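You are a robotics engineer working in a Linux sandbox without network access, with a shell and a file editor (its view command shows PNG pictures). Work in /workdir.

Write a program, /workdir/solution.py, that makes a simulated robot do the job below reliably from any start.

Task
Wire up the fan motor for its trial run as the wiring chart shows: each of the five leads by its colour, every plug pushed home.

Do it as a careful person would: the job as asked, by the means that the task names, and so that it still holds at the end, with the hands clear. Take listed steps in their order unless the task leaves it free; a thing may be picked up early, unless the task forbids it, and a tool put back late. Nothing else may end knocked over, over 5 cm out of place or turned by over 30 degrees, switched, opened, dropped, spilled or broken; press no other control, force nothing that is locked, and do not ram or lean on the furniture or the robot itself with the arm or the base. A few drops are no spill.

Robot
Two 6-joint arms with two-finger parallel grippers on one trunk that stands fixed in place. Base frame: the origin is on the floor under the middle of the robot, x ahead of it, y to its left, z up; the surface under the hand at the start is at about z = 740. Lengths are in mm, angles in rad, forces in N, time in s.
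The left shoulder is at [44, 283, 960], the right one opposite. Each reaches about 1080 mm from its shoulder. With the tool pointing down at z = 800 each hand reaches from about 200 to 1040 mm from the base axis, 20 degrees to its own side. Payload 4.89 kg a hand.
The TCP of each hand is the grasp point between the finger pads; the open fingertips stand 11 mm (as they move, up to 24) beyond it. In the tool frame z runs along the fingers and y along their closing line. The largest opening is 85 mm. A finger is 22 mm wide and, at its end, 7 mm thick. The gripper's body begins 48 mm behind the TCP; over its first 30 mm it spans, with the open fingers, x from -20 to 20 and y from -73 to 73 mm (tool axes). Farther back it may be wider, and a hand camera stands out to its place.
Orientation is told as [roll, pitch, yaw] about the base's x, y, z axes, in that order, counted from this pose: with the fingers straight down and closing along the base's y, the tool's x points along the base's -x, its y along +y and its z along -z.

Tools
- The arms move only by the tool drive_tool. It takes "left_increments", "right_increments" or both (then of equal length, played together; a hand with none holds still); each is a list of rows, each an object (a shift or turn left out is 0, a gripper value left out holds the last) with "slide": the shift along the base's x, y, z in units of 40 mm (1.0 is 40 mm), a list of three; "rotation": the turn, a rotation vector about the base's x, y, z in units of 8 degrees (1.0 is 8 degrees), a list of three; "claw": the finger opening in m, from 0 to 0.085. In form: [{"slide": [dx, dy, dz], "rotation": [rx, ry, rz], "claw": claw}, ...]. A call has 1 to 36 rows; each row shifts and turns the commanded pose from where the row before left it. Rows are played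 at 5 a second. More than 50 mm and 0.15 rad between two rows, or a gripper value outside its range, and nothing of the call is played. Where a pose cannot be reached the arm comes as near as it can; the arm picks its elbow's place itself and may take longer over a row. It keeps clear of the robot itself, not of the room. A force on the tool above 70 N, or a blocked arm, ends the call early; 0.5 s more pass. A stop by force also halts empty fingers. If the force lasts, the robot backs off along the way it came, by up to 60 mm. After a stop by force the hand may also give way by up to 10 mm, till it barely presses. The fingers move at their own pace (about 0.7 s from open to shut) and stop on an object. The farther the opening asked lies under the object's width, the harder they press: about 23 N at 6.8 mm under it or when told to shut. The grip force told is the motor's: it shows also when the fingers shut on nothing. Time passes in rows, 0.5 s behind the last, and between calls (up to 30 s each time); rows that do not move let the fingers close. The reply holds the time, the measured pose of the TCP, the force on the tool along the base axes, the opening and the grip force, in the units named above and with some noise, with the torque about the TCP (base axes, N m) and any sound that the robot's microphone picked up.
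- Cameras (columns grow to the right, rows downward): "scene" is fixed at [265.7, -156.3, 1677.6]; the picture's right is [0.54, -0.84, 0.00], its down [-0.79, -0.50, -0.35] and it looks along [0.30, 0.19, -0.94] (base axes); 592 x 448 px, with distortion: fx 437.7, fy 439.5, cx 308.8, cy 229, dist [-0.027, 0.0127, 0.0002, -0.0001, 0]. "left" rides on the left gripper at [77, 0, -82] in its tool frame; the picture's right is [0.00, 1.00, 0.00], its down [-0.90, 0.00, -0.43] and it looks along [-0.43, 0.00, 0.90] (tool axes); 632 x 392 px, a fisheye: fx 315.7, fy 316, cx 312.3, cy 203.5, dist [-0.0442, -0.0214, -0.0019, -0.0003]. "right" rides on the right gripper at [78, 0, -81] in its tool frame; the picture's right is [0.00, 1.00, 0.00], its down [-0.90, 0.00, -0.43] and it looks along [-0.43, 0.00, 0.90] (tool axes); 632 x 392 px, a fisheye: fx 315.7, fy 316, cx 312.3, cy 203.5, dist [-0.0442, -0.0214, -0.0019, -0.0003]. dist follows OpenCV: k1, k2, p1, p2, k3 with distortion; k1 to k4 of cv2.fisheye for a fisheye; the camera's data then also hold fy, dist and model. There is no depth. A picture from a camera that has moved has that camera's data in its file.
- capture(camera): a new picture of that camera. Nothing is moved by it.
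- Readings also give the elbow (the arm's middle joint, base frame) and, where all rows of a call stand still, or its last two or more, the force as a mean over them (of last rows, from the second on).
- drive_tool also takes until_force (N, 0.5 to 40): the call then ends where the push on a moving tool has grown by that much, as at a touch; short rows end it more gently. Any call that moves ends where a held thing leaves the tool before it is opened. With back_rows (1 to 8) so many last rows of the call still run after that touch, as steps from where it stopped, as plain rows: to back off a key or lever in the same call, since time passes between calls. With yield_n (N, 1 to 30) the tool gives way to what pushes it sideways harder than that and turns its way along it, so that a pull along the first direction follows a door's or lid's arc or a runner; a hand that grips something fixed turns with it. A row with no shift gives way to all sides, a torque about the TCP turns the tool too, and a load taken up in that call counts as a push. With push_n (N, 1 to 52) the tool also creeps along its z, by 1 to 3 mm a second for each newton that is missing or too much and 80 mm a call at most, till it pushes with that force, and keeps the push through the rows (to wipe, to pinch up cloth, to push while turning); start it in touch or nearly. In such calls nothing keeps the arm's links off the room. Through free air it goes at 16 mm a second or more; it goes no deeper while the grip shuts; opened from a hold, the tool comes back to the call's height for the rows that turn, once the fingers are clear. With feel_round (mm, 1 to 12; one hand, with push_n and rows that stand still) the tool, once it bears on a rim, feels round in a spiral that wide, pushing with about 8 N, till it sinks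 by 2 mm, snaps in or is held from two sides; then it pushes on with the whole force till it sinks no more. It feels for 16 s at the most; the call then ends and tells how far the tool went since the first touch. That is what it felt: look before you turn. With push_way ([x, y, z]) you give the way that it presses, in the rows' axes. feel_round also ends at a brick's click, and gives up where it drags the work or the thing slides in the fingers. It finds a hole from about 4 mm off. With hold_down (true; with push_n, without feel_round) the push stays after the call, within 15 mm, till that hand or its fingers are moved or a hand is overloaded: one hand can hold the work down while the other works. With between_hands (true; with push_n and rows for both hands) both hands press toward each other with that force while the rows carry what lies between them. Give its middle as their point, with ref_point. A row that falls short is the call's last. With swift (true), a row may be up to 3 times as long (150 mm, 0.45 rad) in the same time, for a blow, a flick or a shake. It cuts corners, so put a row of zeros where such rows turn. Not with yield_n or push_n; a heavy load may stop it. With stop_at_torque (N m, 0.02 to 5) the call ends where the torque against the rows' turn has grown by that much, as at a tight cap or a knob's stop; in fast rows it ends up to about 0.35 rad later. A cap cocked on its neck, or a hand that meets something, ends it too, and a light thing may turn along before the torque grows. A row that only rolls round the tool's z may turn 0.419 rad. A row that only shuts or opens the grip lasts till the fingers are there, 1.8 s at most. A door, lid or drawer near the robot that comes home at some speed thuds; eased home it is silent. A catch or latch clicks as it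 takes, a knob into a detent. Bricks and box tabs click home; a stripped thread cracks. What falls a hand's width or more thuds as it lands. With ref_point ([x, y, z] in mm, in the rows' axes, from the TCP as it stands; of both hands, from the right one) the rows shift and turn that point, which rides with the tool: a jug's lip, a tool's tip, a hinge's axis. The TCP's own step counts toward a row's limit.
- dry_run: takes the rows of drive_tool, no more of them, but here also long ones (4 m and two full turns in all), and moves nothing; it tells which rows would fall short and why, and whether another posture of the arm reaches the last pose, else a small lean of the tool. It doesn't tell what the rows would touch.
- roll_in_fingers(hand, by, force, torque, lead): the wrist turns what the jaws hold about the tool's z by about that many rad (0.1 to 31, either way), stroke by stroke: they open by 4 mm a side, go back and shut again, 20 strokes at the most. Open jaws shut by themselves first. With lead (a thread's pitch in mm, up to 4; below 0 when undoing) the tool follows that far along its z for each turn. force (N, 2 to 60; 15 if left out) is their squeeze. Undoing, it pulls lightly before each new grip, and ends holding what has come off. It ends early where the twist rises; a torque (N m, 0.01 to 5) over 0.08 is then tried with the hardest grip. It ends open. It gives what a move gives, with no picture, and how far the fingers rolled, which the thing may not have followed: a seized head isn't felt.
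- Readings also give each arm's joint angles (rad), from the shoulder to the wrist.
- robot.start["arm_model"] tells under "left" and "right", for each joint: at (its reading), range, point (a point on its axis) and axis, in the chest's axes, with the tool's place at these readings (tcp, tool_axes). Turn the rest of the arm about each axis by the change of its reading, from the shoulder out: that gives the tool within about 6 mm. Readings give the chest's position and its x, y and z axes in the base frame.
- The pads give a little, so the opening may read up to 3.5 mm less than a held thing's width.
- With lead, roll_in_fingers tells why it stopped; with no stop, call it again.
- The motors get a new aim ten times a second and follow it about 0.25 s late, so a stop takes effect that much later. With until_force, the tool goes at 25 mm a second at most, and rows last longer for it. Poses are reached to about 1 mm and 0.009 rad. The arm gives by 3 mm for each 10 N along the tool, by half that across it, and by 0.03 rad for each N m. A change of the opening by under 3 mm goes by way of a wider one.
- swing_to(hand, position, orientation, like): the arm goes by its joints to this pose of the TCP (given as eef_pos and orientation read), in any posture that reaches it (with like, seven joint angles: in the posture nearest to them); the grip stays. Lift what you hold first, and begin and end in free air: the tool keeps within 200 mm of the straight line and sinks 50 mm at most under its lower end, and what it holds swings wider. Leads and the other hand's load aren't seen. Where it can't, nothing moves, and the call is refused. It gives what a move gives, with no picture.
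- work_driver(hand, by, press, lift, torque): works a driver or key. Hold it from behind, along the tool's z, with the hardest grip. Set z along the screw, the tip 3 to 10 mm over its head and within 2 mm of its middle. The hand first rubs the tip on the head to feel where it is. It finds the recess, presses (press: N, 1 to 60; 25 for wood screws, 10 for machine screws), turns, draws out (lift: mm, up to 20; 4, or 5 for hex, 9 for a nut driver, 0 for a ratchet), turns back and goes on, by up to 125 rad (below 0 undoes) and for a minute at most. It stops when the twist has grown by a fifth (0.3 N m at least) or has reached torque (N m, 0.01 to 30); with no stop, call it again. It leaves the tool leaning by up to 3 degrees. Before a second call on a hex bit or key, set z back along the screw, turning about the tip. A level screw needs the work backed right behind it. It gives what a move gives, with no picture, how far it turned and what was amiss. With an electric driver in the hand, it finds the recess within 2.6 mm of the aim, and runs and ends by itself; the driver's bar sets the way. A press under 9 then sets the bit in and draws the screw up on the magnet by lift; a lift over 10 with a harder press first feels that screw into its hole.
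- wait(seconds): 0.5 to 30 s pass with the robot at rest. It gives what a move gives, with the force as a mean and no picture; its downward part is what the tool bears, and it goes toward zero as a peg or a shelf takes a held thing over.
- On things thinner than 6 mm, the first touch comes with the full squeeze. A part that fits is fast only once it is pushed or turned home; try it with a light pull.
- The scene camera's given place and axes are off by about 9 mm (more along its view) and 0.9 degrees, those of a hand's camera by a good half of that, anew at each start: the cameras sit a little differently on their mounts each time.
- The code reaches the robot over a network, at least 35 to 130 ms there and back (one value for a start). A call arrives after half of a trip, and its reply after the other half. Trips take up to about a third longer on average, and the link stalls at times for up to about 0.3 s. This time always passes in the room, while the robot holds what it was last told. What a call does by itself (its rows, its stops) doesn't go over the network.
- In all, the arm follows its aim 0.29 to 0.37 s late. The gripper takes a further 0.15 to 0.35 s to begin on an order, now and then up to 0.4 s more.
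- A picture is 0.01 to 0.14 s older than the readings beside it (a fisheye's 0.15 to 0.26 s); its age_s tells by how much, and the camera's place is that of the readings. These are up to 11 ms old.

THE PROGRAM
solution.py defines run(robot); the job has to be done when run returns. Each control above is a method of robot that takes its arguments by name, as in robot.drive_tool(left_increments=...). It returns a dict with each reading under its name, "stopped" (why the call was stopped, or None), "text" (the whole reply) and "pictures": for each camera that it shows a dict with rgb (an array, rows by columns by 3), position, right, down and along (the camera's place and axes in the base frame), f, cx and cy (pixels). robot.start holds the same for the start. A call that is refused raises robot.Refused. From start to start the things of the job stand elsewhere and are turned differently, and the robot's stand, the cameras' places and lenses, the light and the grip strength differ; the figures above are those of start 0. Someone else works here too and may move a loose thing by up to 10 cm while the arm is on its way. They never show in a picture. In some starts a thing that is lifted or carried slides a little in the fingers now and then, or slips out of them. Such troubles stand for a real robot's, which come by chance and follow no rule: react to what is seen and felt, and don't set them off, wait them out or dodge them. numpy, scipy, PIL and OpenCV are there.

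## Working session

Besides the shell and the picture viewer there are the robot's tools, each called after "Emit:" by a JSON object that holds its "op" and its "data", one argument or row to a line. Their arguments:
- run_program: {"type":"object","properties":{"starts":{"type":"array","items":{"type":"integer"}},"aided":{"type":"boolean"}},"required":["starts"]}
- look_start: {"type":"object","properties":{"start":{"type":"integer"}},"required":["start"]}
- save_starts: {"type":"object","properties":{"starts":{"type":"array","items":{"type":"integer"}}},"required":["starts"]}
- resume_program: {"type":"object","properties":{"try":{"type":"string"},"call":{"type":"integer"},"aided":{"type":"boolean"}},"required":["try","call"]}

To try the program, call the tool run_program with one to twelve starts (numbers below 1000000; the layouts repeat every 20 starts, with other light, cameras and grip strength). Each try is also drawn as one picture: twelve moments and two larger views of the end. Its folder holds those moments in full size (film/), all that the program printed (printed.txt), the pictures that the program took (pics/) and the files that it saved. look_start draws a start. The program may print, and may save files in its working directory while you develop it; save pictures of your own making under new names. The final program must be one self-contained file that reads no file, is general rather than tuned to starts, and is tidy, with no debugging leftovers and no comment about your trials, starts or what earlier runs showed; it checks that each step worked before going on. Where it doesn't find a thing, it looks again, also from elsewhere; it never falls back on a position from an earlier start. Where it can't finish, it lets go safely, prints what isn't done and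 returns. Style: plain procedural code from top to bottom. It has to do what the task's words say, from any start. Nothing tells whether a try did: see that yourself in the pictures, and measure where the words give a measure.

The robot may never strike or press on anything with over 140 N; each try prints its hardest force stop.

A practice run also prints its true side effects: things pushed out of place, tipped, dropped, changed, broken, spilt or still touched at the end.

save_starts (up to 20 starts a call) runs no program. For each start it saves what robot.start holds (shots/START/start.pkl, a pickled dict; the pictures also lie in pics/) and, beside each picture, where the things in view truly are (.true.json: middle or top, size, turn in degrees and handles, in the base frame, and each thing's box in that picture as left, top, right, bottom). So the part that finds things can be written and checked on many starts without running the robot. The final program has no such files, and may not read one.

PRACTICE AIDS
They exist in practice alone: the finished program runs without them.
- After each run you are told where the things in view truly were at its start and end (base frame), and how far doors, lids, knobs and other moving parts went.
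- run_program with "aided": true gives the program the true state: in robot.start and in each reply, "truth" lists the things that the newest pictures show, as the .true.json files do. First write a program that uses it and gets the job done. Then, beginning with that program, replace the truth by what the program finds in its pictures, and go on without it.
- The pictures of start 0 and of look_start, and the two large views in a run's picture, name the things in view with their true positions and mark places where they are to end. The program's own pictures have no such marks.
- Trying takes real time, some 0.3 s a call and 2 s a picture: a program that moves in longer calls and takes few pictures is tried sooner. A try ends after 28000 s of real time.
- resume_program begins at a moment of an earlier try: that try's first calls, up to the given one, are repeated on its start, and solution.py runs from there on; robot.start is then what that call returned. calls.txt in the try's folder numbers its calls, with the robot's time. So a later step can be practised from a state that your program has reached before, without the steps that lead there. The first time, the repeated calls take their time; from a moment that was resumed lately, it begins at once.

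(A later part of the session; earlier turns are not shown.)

View /workdir/v/sc_rest.png

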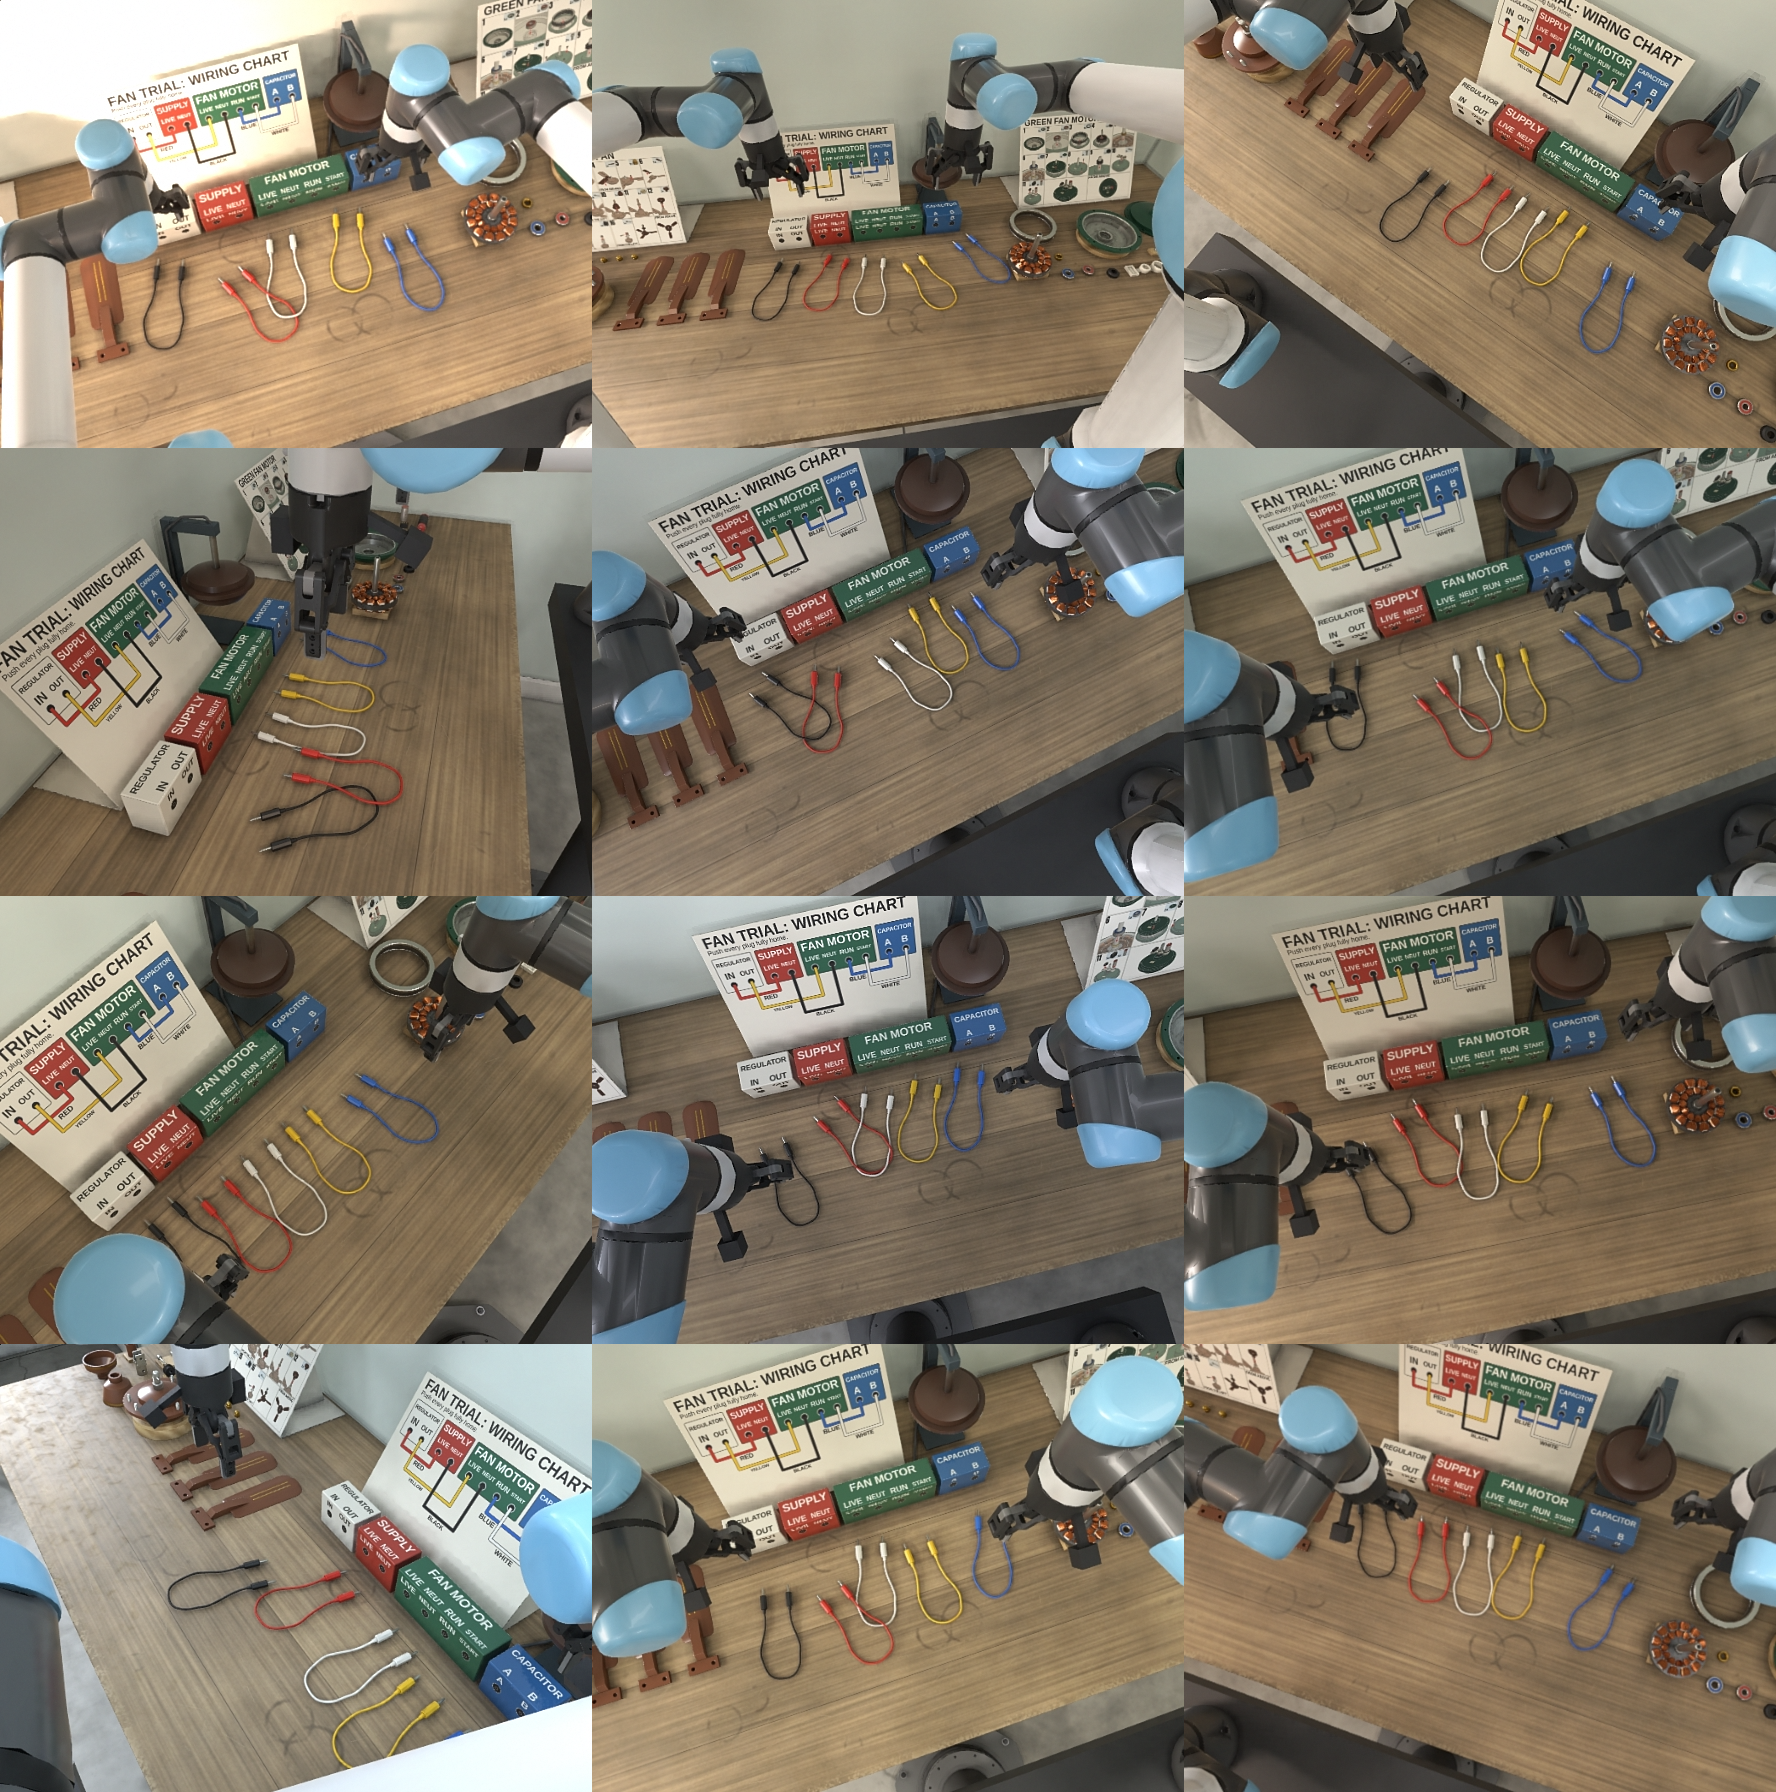

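```bash
cd /workdir; cat > devlib.py <<'EOF'
import numpy as np, pickle, time
from scipy.spatial.transform import Rotation as Rot
R0=np.diag([-1.,1.,-1.])
def rot_of(o): return Rot.from_euler('xyz',o)
class Dev:
    def __init__(s,robot):
        s.r=robot; s.last=robot.start; s.n=0
    def pos(s,h): return np.array(s.last[h+'_eef_pos'],float)
    def ori(s,h): return rot_of(s.last[h+'_orientation'])
    def go(s,h,p=None,rpy=None,claw=None,step=40,hold=0,**kw):
        p0=s.pos(h); r0=s.ori(h)
        d=np.zeros(3) if p is None else np.array(p,float)-p0
        rv=np.zeros(3) if rpy is None else (rot_of(rpy)*r0.inv()).as_rotvec()
        n=int(max(1,np.ceil(np.linalg.norm(d)/step),np.ceil(np.linalg.norm(rv)/0.12)))
        row={'slide':list(d/n/40),'rotation':list(np.degrees(rv)/n/8)}
        if claw is not None: row['claw']=claw/1000
        rows=[dict(row) for _ in range(n)]+[{'slide':[0,0,0]} for _ in range(hold)]
        while rows:
            s.last=s.r.drive_tool(**{h+'_increments':rows[:36]},**kw); rows=rows[36:]
            if s.last['stopped']: break
        s.show(h)
        return s.last
    def show(s,h):
        l=s.last
        print(f"t={l['t']} {h} p={l[h+'_eef_pos']} o={l[h+'_orientation']} F={l[h+'_contact_force']} M={l[h+'_moment']} w={l[h+'_grip_width']} g={l[h+'_finger_force']} stop={l['stopped']} pics={list(l.get('pictures',{}))}")
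    def cap(s,c,name=None):
        r=s.r.capture(camera=c)
        if name: pickle.dump(dict(r),open(f'{name}.pkl','wb'))
        return r
EOF
cat > solution.py <<'EOF'
import sys, os, time
sys.path.insert(0,'/workdir')
from devlib import *
def run(robot):
    print(os.getcwd(), os.listdir('.'))
    print([a for a in dir(robot) if not a.startswith('_')])
    print(robot.start.get('truth'))
    d=Dev(robot)
    d.go('right',[500,-420,1075])
    print(d.last['text']); print(d.last.keys())
    d.go('left',[600,150,950],[0,0,0],hold=2)
    r=d.cap('left','a1'); print(r['text']); print(r.keys()); print(r.get('truth'))
    d.go('left',[640,150,860],[0,0,0],hold=2); d.cap('left','a2')
    d.go('left',[700,150,800],[0,0,0],hold=2); d.cap('left','a3')
    d.go('left',[640,0,900],[0,-0.5,0],hold=2); d.cap('left','a4')
    d.go('left',[640,0,900],[0,0.4,0],hold=2); d.cap('left','a5')
    d.go('left',[632,139,800],[0,0,0.1],claw=35,hold=2); d.cap('left','a6')
    d.go('left',[632,139,775],[0,0,0.1],claw=0,hold=2); d.cap('left','a7')
    d.cap('scene')
EOF
```

```text
(no output)
```

Emit:
{"op": "run_program", "data": {
  "starts": [0],
  "aided": true
}}

```text
start 0: the program ran to its end; ended at 17 s after 16 calls; force stops 0; side effects: tr red lead a is still touched; picture: runs/002_start0/film.png
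truly, at the start (base frame, mm): red lead middle [524.0, 96.0, 744.0]; red plug middle [632.0, 139.0, 746.0], turned -84.0 degrees; red plug middle [625.0, 84.0, 746.0], turned -76.0 degrees; yellow lead middle [512.0, -82.0, 743.0]; yellow plug middle [623.0, -82.0, 746.0], turned -105.0 degrees; yellow plug middle [609.0, -136.0, 746.0], turned -105.0 degrees; black lead middle [502.0, 244.0, 743.0]; black plug middle [603.0, 288.0, 746.0], turned -81.0 degrees; black plug middle [612.0, 233.0, 746.0], turned -81.0 degrees; blue lead middle [481.0, -227.0, 743.0]; blue plug middle [585.0, -189.0, 746.0], turned -84.0 degrees; blue plug middle [590.0, -244.0, 746.0], turned -84.0 degrees; white lead middle [564.0, 15.0, 744.0]; white plug middle [667.0, 50.0, 746.0], turned -86.0 degrees; white plug middle [675.0, -6.0, 746.0], turned -86.0 degrees; wound stator middle [550.0, -445.0, 811.0], turned -90.0 degrees
truly, at the end (base frame, mm): red lead middle [524.0, 95.0, 744.0]; red plug middle [632.0, 138.0, 746.0], turned -83.0 degrees; red plug middle [625.0, 84.0, 746.0], turned -76.0 degrees; yellow lead middle [512.0, -82.0, 743.0]; yellow plug middle [623.0, -82.0, 746.0], turned -105.0 degrees; yellow plug middle [609.0, -136.0, 746.0], turned -105.0 degrees; black lead middle [502.0, 244.0, 743.0]; black plug middle [603.0, 288.0, 746.0], turned -81.0 degrees; black plug middle [612.0, 233.0, 746.0], turned -81.0 degrees; blue lead middle [481.0, -227.0, 743.0]; blue plug middle [585.0, -189.0, 746.0], turned -84.0 degrees; blue plug middle [590.0, -244.0, 746.0], turned -84.0 degrees; white lead middle [564.0, 15.0, 744.0]; white plug middle [667.0, 50.0, 746.0], turned -86.0 degrees; white plug middle [675.0, -6.0, 746.0], turned -86.0 degrees; wiring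 chart middle [896.0, 83.0, 873.0], turned -89.0 degrees
 'yaw': -105.0, 'tilt': 90, 'foot_top_z': [740.0, 753.0]}, {'name': 'yellow plug', 'centre': [609.0, -136.0, 746.0], 'size': [13.0, 13.0, 58.0], 'yaw': -105.0, 'tilt': 90, 'foot_top_z': [740.0, 753.0]}, {'name': 'black lead', 'centre': [502.0, 244.0, 743.0], 'corners': [[442.0, 260.0, 742.0], [448.0, 209.0, 742.0], [585.0, 229.0, 746.0], [577.0, 284.0, 746.0]], 'top_z': 746.0}, {'name': 'black plug', 'centre': [603.0, 288.0, 746.0], 'size': [13.0, 13.0, 58.0], 'yaw': -81.0, 'tilt': 90, 'foot_top_z': [740.0, 753.0]}, {'name': 'black plug', 'centre': [612.0, 233.0, 746.0], 'size': [13.0, 13.0, 58.0], 'yaw': -81.0, 'tilt': 90, 'foot_top_z': [740.0, 753.0]}, {'name': 'blue lead', 'centre': [481.0, -227.0, 743.0], 'corners': [[423.0, -209.0, 742.0], [427.0, -258.0, 742.0], [564.0, -247.0, 746.0], [558.0, -191.0, 746.0]], 'top_z': 746.0}, {'name': 'blue plug', 'centre': [585.0, -189.0, 746.0], 'size': [13.0, 13.0, 58.0], 'yaw': -84.0, 'tilt': 90, 'foot_top_z': [740.0, 753.0]}, {'name': 'blue plug', 'centre': [590.0, -244.0, 746.0], 'size': [13.0, 13.0, 58.0], 'yaw': -84.0, 'tilt': 90, 'foot_top_z': [740.0, 753.0]}, {'name': 'white lead', 'centre': [564.0, 15.0, 744.0], 'corners': [[508.0, 40.0, 743.0], [509.0, -15.0, 742.0], [648.0, -8.0, 746.0], [640.0, 48.0, 746.0]], 'top_z': 746.0}, {'name': 'white plug', 'centre': [667.0, 50.0, 746.0], 'size': [13.0, 13.0, 58.0], 'yaw': -86.0, 'tilt': 90, 'foot_top_z': [740.0, 753.0]}, {'name': 'white plug', 'centre': [675.0, -6.0, 746.0], 'size': [13.0, 13.0, 58.0], 'yaw': -86.0, 'tilt': 90, 'foot_top_z': [740.0, 753.0]}, {'name': 'wound stator', 'centre': [550.0, -445.0, 811.0], 'size': [120.0, 120.0, 137.0], 'yaw': -90.0, 'tilt': 0, 'foot_top_z': [743.0, 880.0]}]
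t=5.8 left p=[639.4, 149.6, 860.0] o=[0.0, 0.0, 0.0] F=[-0.2, 0.0, -0.4] M=[0.02, 0.01, 0.01] w=85.4 g=0.1 stop=None pics=[]
t=7.7 left p=[700.8, 150.9, 800.6] o=[0.0, 0.0, 0.0] F=[0.5, 0.4, -0.3] M=[-0.01, 0.01, -0.02] w=85.4 g=0.1 stop=None pics=[]
t=10.0 left p=[638.5, -0.4, 899.6] o=[-0.005, -0.501, 0.003] F=[0.8, 0.0, -0.4] M=[-0.01, 0.01, 0.0] w=85.4 g=0.2 stop=None pics=[]
t=12.8 left p=[640.6, 0.3, 899.7] o=[0.003, 0.403, 0.0] F=[0.4, 0.6, -0.1] M=[-0.01, 0.05, -0.01] w=85.4 g=0.0 stop=None pics=[]
t=15.1 left p=[632.2, 138.2, 801.1] o=[0.002, 0.0, 0.094] F=[-0.3, 0.0, -0.9] M=[0.02, -0.01, 0.05] w=35.3 g=0.0 stop=None pics=[]
t=16.6 left p=[632.3, 138.5, 776.6] o=[0.001, 0.002, 0.103] F=[-3.9, -0.5, 7.1] M=[0.01, 0.1, 0.0] w=0.0 g=13.1 stop=None pics=[]
```

```bash
cd /workdir; ls -R runs/002_start0 | head -60; cut -c1-400 runs/002_start0/printed.txt | head -60; cat runs/002_start0/calls.txt | cut -c1-200
```

```text
runs/002_start0:
a1.pkl
a2.pkl
a3.pkl
a4.pkl
a5.pkl
a6.pkl
a7.pkl
calls.txt
film
film.png
pics
printed.txt
solution.py

runs/002_start0/film:
00_0s.png
01_0s.png
02_6s.png
03_6s.png
04_6s.png
05_13s.png
06_13s.png
07_17s.png
08_17s.png
09_17s.png
10_17s.png
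11_17s.png

runs/002_start0/pics:
000_left.json
000_left.png
000_right.json
000_right.png
000_scene.json
000_scene.png
003_left.json
003_left.png
006_left.json
006_left.png
008_left.json
008_left.png
010_left.json
010_left.png
013_left.json
013_left.png
015_left.json
015_left.png
017_left.json
017_left.png
018_scene.json
018_scene.png
/workdir/runs/002_start0 ['.link', 'solution.py', 'printed.txt', 'pics']
['Refused', 'start']
[{'name': 'red lead', 'centre': [524.0, 96.0, 744.0], 'corners': [[474.0, 58.0, 748.0], [599.0, 78.0, 746.0], [605.0, 136.0, 746.0], [478.0, 126.0, 742.0]], 'top_z': 748.0}, {'name': 'red plug', 'centre': [632.0, 139.0, 746.0], 'size': [13.0, 13.0, 58.0], 'yaw': -84.0, 'tilt': 90, 'foot_top_z': [740.0, 753.0]}, {'name': 'red plug', 'centre': [625.0, 84.0, 746.0], 'size': [13.0, 13.0, 58.0], 'yaw':
t=1.6 right p=[499.1, -420.1, 1074.3] o=[0.003, -0.001, 0.0] F=[0.8, -0.3, 0.1] M=[0.04, 0.0, 0.01] w=84.9 g=0.0 stop=None pics=[]
t: 1.6
left_eef_pos: [509.9, 232.5, 1112.8]
left_orientation: [0.0, 0.0, 0.0]
left_contact_force: [-0.1, 0.0, -0.3]
left_moment: [0.0, -0.03, -0.01]
left_grip_width: 85.4
left_finger_force: 0.1
left_joint angles: [0.115, -0.052, 0.0, 1.7, 1.648, 1.571, 0.115]
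left_elbow: [38.8, 417.2, 1385.1]
right_eef_pos: [499.1, -420.1, 1074.3]
right_orientation: [0.003, -0.001, 0.0]
right_contact_force: [0.8, -0.3, 0.1]
right_moment: [0.04, 0.0, 0.01]
right_grip_width: 84.9
right_finger_force: 0.0
right_joint angles: [-0.312, -0.162, 0.0, 1.895, 1.733, 1.567, -0.312]
right_elbow: [-3.1, -390.6, 1381.1]
right joints allow a turn about the tool's z of: [3.316, -2.618]
chest position: [-0.0, -0.1, 960.0]
chest axes: [[1.0, -0.0001, 0.0001], [0.0001, 1.0, 0.0], [-0.0001, 0.0, 1.0]]
dict_keys(['stopped', 'text', 't', 'left_eef_pos', 'left_orientation', 'left_contact_force', 'left_moment', 'left_grip_width', 'left_finger_force', 'left_joint angles', 'left_elbow', 'right_eef_pos', 'right_orientation', 'right_contact_force', 'right_moment', 'right_grip_width', 'right_finger_force', 'right_joint angles', 'right_elbow', "right joints allow a turn about the tool's z of", 'chest pos
t=4.0 left p=[600.2, 149.9, 949.7] o=[0.0, 0.0, 0.0] F=[-0.1, -0.2, 0.5] M=[-0.01, 0.0, 0.02] w=85.4 g=0.1 stop=None pics=[]
taken
dict_keys(['stopped', 'text', 'taken', 'truth', 'pictures'])
[{'name': 'red lead', 'centre': [524.0, 96.0, 744.0], 'corners': [[474.0, 58.0, 748.0], [599.0, 78.0, 746.0], [605.0, 136.0, 746.0], [478.0, 126.0, 742.0]], 'top_z': 748.0}, {'name': 'red plug', 'centre': [632.0, 139.0, 746.0], 'size': [13.0, 13.0, 58.0], 'yaw': -84.0, 'tilt': 90, 'foot_top_z': [740.0, 753.0]}, {'name': 'red plug', 'centre': [625.0, 84.0, 746.0], 'size': [13.0, 13.0, 58.0], 'yaw':
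t=5.8 left p=[639.4, 149.6, 860.0] o=[0.0, 0.0, 0.0] F=[-0.2, 0.0, -0.4] M=[0.02, 0.01, 0.01] w=85.4 g=0.1 stop=None pics=[]
t=7.7 left p=[700.8, 150.9, 800.6] o=[0.0, 0.0, 0.0] F=[0.5, 0.4, -0.3] M=[-0.01, 0.01, -0.02] w=85.4 g=0.1 stop=None pics=[]
t=10.0 left p=[638.5, -0.4, 899.6] o=[-0.005, -0.501, 0.003] F=[0.8, 0.0, -0.4] M=[-0.01, 0.01, 0.0] w=85.4 g=0.2 stop=None pics=[]
t=12.8 left p=[640.6, 0.3, 899.7] o=[0.003, 0.403, 0.0] F=[0.4, 0.6, -0.1] M=[-0.01, 0.05, -0.01] w=85.4 g=0.0 stop=None pics=[]
t=15.1 left p=[632.2, 138.2, 801.1] o=[0.002, 0.0, 0.094] F=[-0.3, 0.0, -0.9] M=[0.02, -0.01, 0.05] w=35.3 g=0.0 stop=None pics=[]
t=16.6 left p=[632.3, 138.5, 776.6] o=[0.001, 0.002, 0.103] F=[-3.9, -0.5, 7.1] M=[0.01, 0.1, 0.0] w=0.0 g=13.1 stop=None pics=[]
1 1.6 s drive_tool
2 4.0 s drive_tool
3 4.0 s capture
4 5.8 s drive_tool
5 5.9 s capture
6 7.7 s drive_tool
7 7.8 s capture
8 10.0 s drive_tool
9 10.1 s capture
10 12.8 s drive_tool
11 12.9 s capture
12 15.1 s drive_tool
13 15.3 s capture
14 16.6 s drive_tool
15 16.7 s capture
16 16.8 s capture
```

```bash
cd /workdir; cat > mont.py <<'EOF'
import sys, cv2, numpy as np
# mont.py out cols scale files...
out,cols,sc=sys.argv[1],int(sys.argv[2]),float(sys.argv[3])
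ims=[]
for f in sys.argv[4:]:
    im=cv2.resize(cv2.imread(f),None,fx=sc,fy=sc,interpolation=cv2.INTER_CUBIC if sc>=1 else cv2.INTER_AREA)
    cv2.putText(im,f.split('/')[-1][:-4],(3,14),0,0.5,(255,0,255),1)
    ims.append(im)
h=max(i.shape[0] for i in ims); w=max(i.shape[1] for i in ims)
ims=[cv2.copyMakeBorder(i,0,h-i.shape[0],0,w-i.shape[1],cv2.BORDER_CONSTANT) for i in ims]
while len(ims)%cols: ims.append(np.zeros_like(ims[0]))
cv2.imwrite(out,np.vstack([np.hstack(ims[k:k+cols]) for k in range(0,len(ims),cols)]))
EOF
P=runs/002_start0/pics; python3 mont.py v/m.png 2 1.5 $P/003_left.png $P/006_left.png $P/008_left.png $P/010_left.png $P/013_left.png $P/015_left.png
```

```text
(no output)
```

View /workdir/v/m.png

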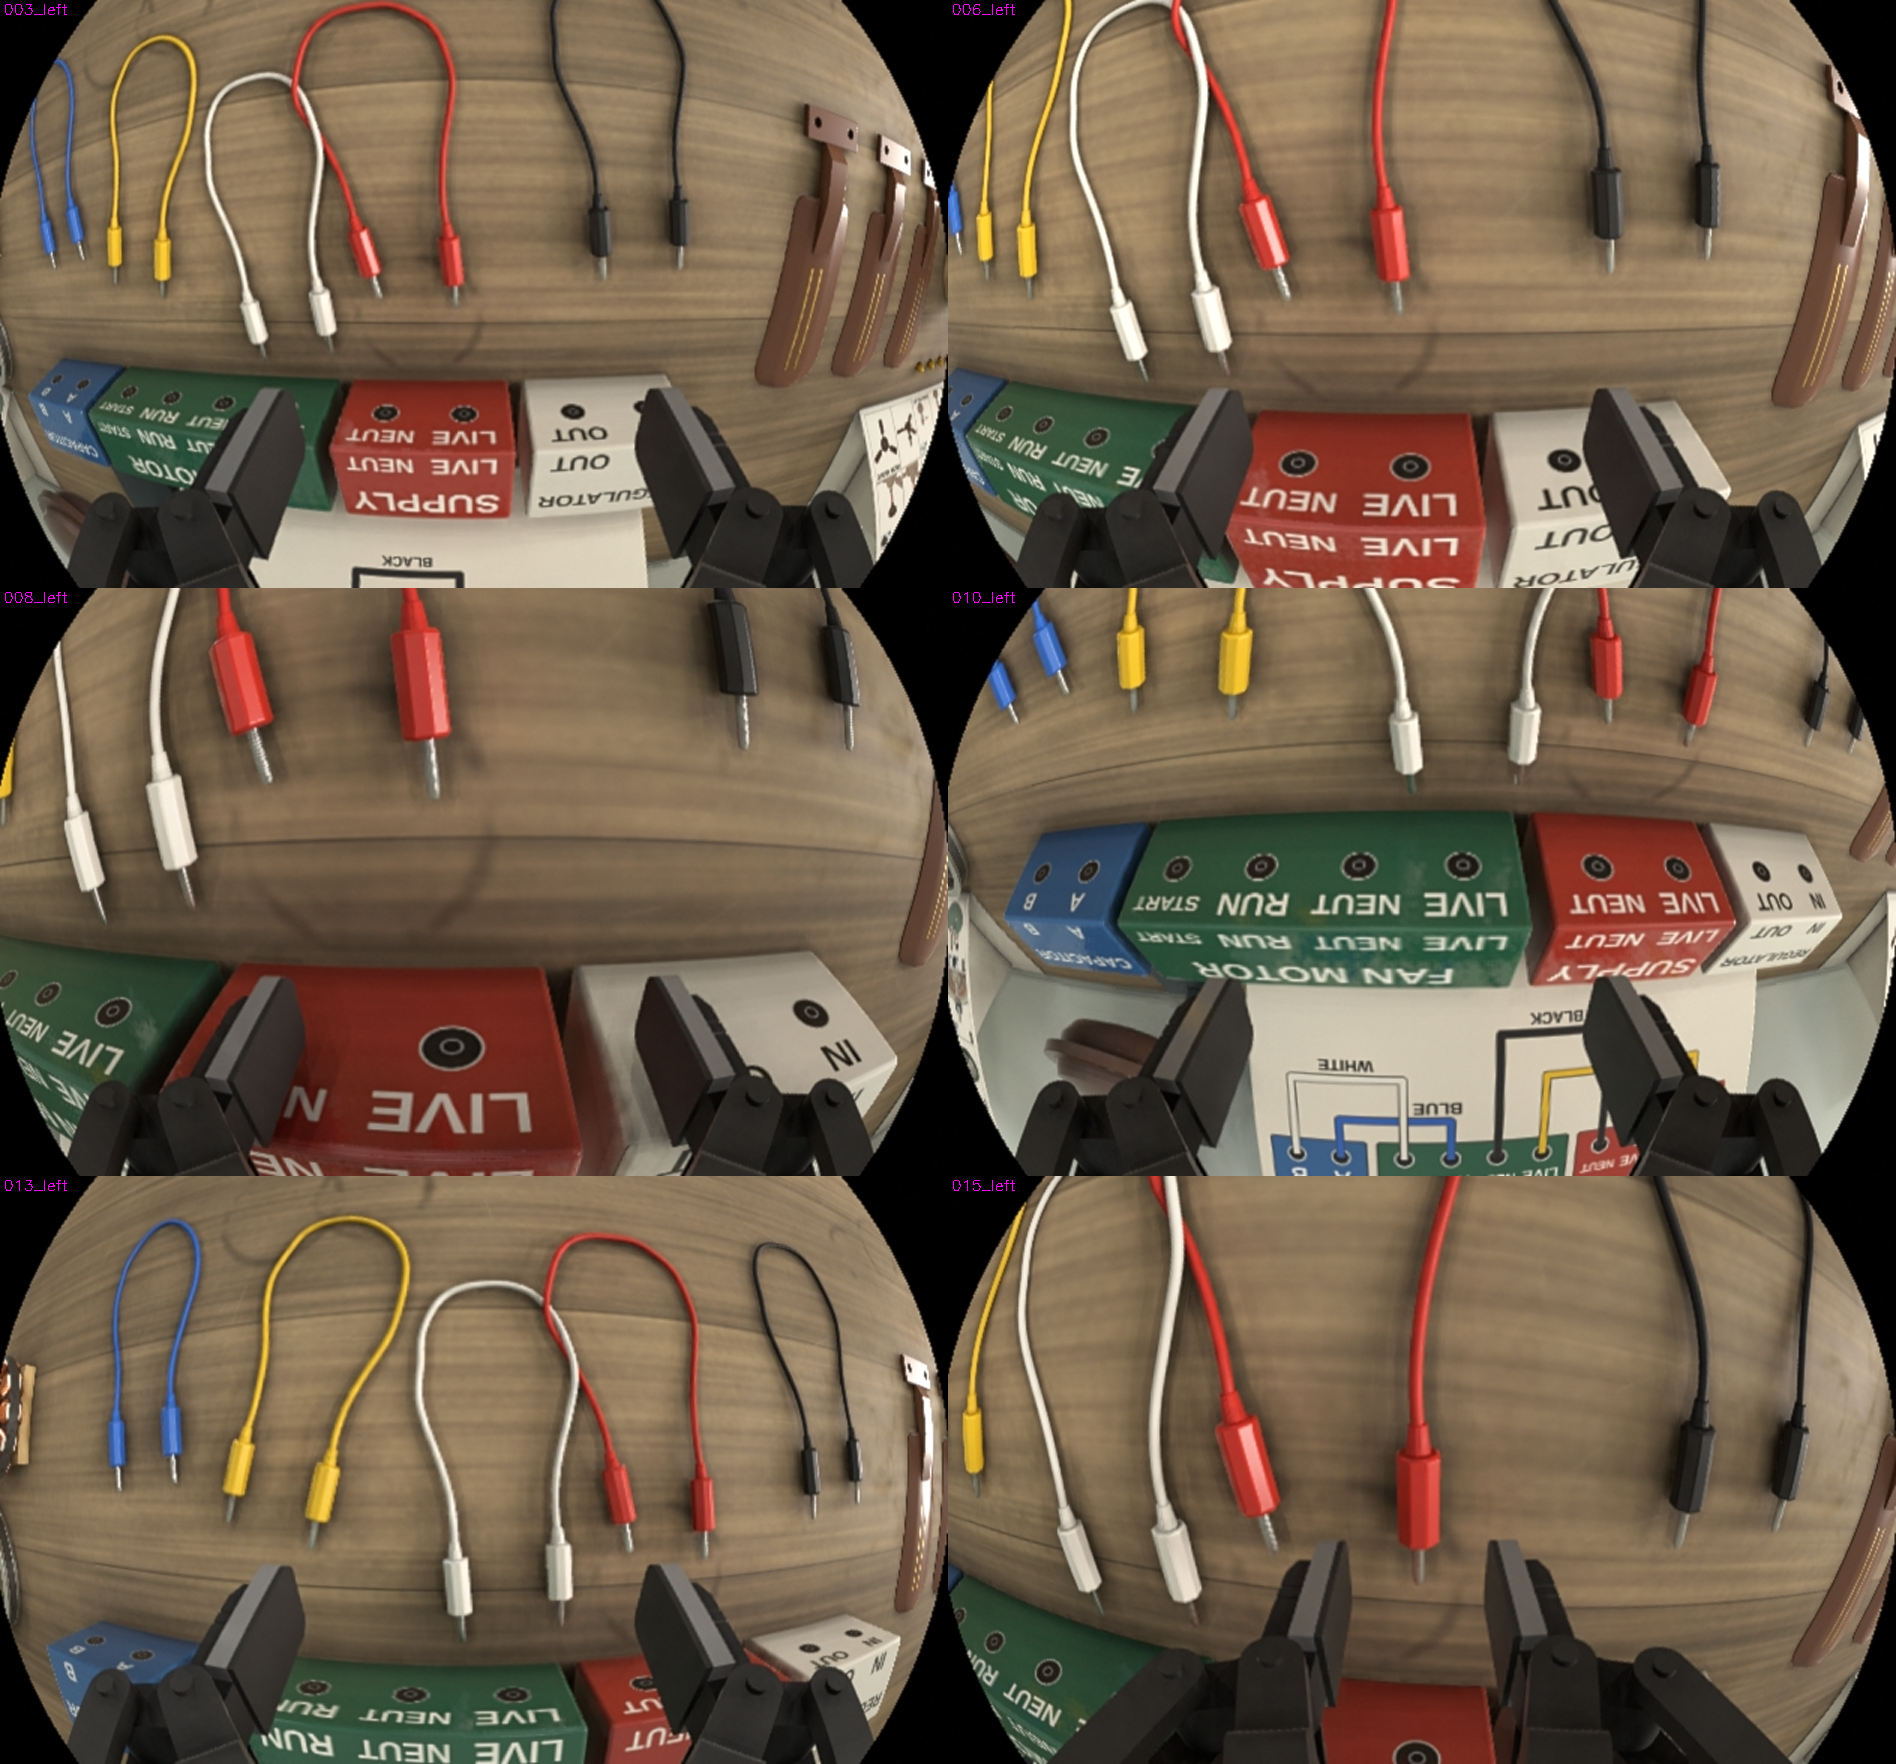

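```bash
cd /workdir; cat > cam.py <<'EOF'
import numpy as np, cv2, json, pickle
def axes(p): 
    A=np.array([p['right'],p['down'],p['along']],float)
    u,_,vt=np.linalg.svd(A); return u@vt
def project(p,X):
    X=np.asarray(X,float); q=(X-np.asarray(p['position']))@axes(p).T
    k=p['dist']
    if p.get('model')=='fisheye':
        r=np.hypot(q[...,0],q[...,1]); th=np.arctan2(r,q[...,2]); t2=th*th
        d=th*(1+t2*(k[0]+t2*(k[1]+t2*(k[2]+t2*k[3]))))/np.maximum(r,1e-9)
        x,y=q[...,0]*d,q[...,1]*d
    else:
        a,b=q[...,0]/q[...,2],q[...,1]/q[...,2]; r2=a*a+b*b
        s=1+r2*(k[0]+r2*(k[1]+r2*k[4]))
        x=a*s+2*k[2]*a*b+k[3]*(r2+2*a*a); y=b*s+k[2]*(r2+2*b*b)+2*k[3]*a*b
    return np.stack([p['f']*x+p['cx'],p['fy']*y+p['cy']],-1)
def rays(p,uv):
    uv=np.asarray(uv,float); k=p['dist']
    x=(uv[...,0]-p['cx'])/p['f']; y=(uv[...,1]-p['cy'])/p['fy']
    rd=np.hypot(x,y); th=rd.copy()
    for _ in range(12):
        t2=th*th; th=rd/(1+t2*(k[0]+t2*(k[1]+t2*(k[2]+t2*k[3]))))
    s=np.sin(th)/np.maximum(rd,1e-9)
    return np.stack([x*s,y*s,np.cos(th)],-1)@axes(p)
def load(f):
    p=json.load(open(f[:-4]+'.json')); p['rgb']=cv2.imread(f)[...,::-1].copy(); return p
def warp(p,G):
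    uv=project(p,G).astype(np.float32)
    return cv2.remap(p['rgb'],uv[...,0],uv[...,1],cv2.INTER_CUBIC)
def tri(ps,uvs):
    A=np.zeros((3,3)); b=np.zeros(3)
    for p,uv in zip(ps,uvs):
        d=rays(p,uv); M=np.eye(3)-np.outer(d,d); A+=M; b+=M@np.array(p['position'])
    return np.linalg.solve(A,b)
EOF
python3 - <<'EOF'
from cam import *
P='runs/002_start0/pics/'
a,b,c,d=[load(P+f'{n}_left.png') for n in ['003','006','008','010']]
X=tri([a,b,c,d],[np.array(u)/1.5-0.17 for u in [(464,413),(1410-948,467),(451,1047-588),(1675-948,868-588)]])
print(X,[project(p,X)*1.5 for p in (a,b,c,d)])
X=tri([a,b,d],[np.array(u)/1.5-0.17 for u in [(385,413),(1298-948,463),(1595-948,866-588)]]); print(X)
X=tri([a,b,d],[np.array(u)/1.5-0.17 for u in [(129,391),(1004-948,413),(1178-948,868-588)]]); print(X)
ys=np.arange(330,-330,-0.4); zs=np.arange(830,720,-0.4)
outs=[]
for p in (d,b,c):
    G=np.stack(np.broadcast_arrays(X[0]*0+766,ys[None,:],zs[:,None]),-1)
    outs.append(warp(p,G))
cv2.imwrite('v/m.png',np.vstack(outs)[...,::-1])
EOF
```

```text
[718.94691083 147.0481868  783.87438156] [array([463.42361521, 411.18709999]), array([462.09133703, 463.67741136]), array([452.9882054, 457.9639064]), array([725.58534085, 284.43778003])]
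[719.25517538  94.42024512 783.88780359]
[ 718.57627107 -134.57960032  785.42820713]
```

View /workdir/v/m.png

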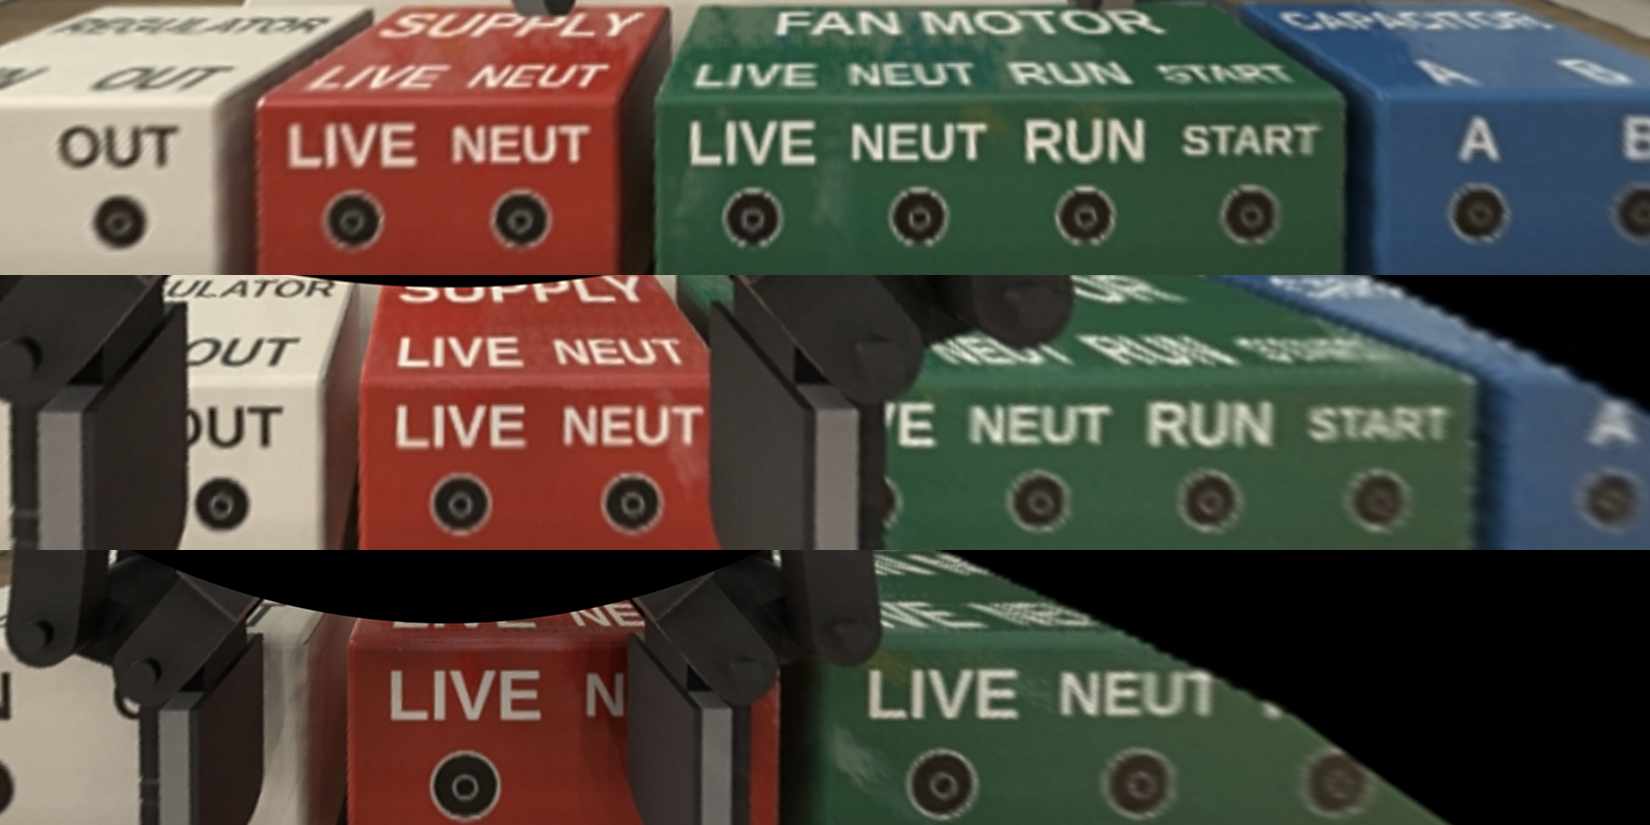

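```bash
cd /workdir; python3 - <<'EOF'
from cam import *
P='runs/002_start0/pics/'
a,b,c,d,e,f,g=[load(P+f'{n}_left.png') for n in ['003','006','008','010','013','015','017']]
ys=np.arange(330,-330,-0.4); zs=np.arange(840,730,-0.4)
outs=[]
for p in (d,b):
    G=np.stack(np.broadcast_arrays(720.,ys[None,:],zs[:,None]),-1)
    outs.append(warp(p,G))
o2=[]
for p in (b,c,f):
    xs=np.arange(690,580,-0.2); ys2=np.arange(170,60,-0.2)
    G=np.stack(np.broadcast_arrays(xs[:,None],ys2[None,:],746.5),-1)
    w=warp(p,G).copy()
    for q in [(632,139),(625,84)]:
        cv2.drawMarker(w,(int((170-q[1])*5),int((690-q[0])*5)),(0,255,0),cv2.MARKER_CROSS,10)
    o2.append(w)
outs.append(np.hstack(o2))
cv2.imwrite('v/m.png',np.vstack(outs)[...,::-1])
EOF
```

```text
(no output)
```

View /workdir/v/m.png

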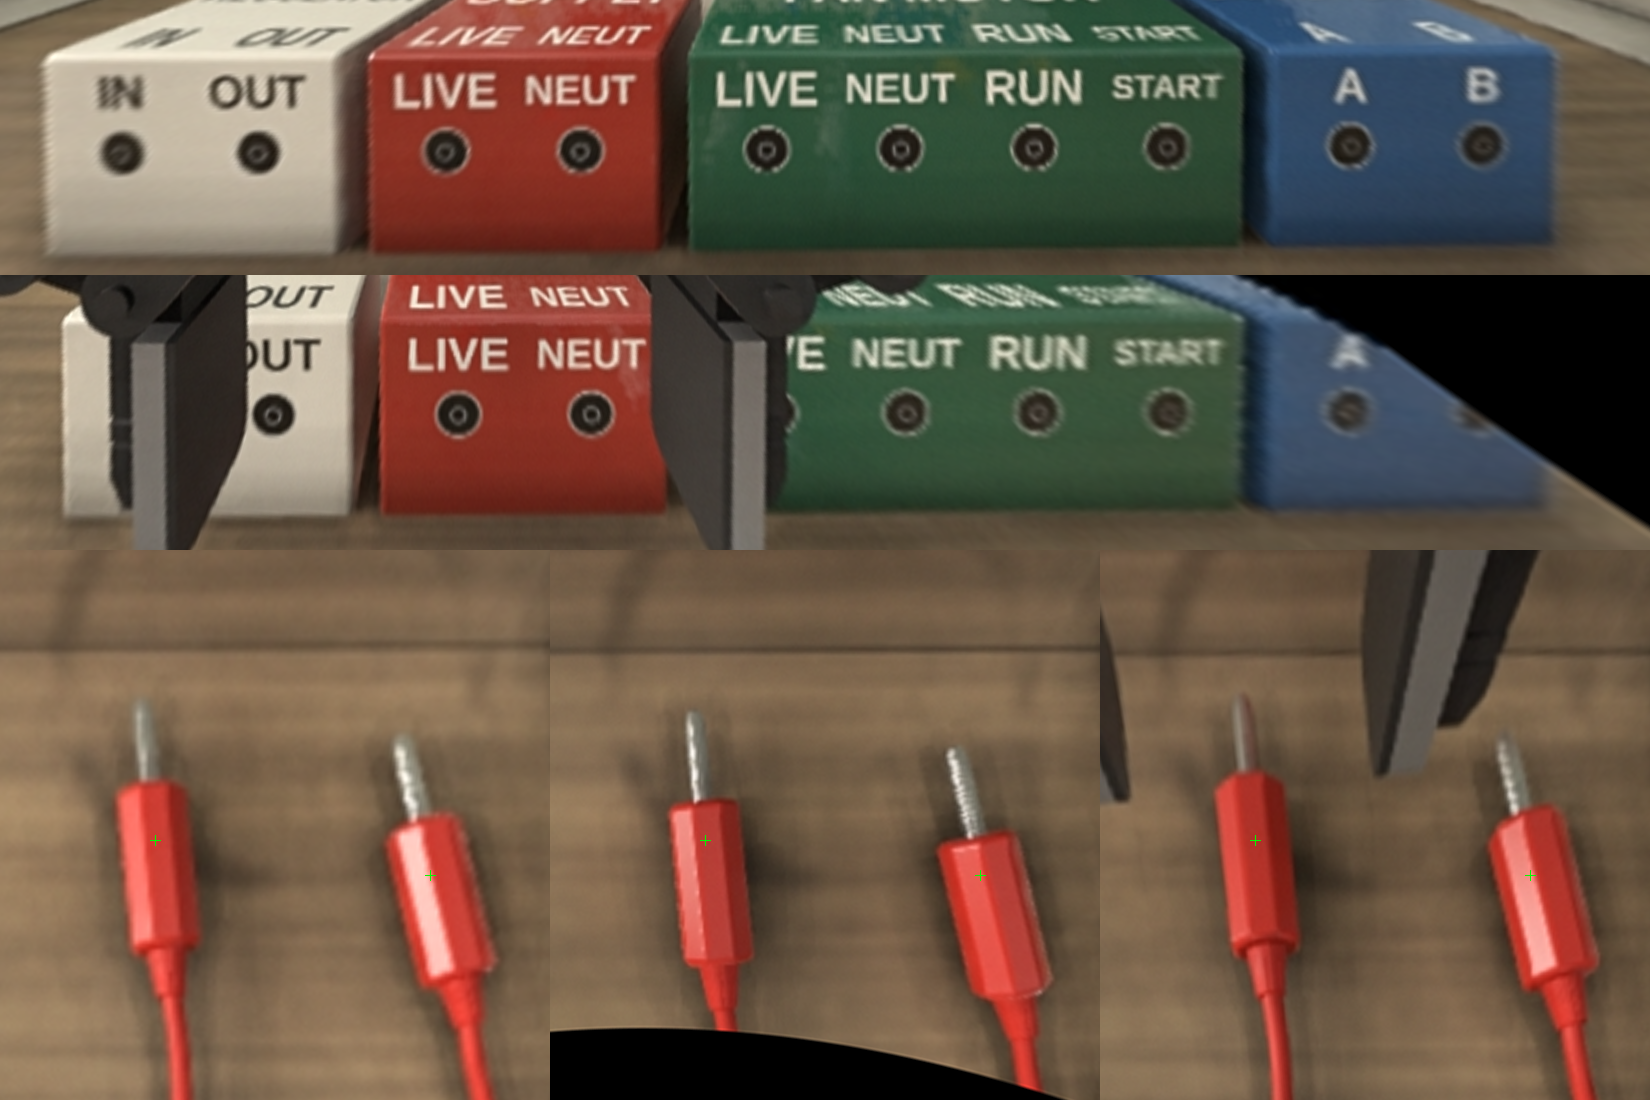

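```bash
cd /workdir; python3 - <<'EOF'
from cam import *
outs=[]
xs=np.arange(900,400,-2.); ys=np.arange(450,-450,-2.)
G=np.stack(np.broadcast_arrays(xs[:,None],ys[None,:],746.),-1)
for i in range(20):
    l=load(f'shots/{i}/pics/000_left.png'); r=load(f'shots/{i}/pics/000_right.png')
    w=np.where((ys>0)[None,:,None],warp(l,G),warp(r,G)).copy()
    for x in (700,800): cv2.line(w,(0,(900-x)//2),(20,(900-x)//2),(255,0,255)); cv2.line(w,(430,(900-x)//2),(450,(900-x)//2),(255,0,255))
    cv2.putText(w,str(i),(3,240),0,0.6,(255,0,255),2)
    outs.append(w)
cv2.imwrite('v/m.png',np.vstack([np.hstack(outs[k:k+4]) for k in range(0,20,4)])[...,::-1])
EOF
```

```text
(no output)
```

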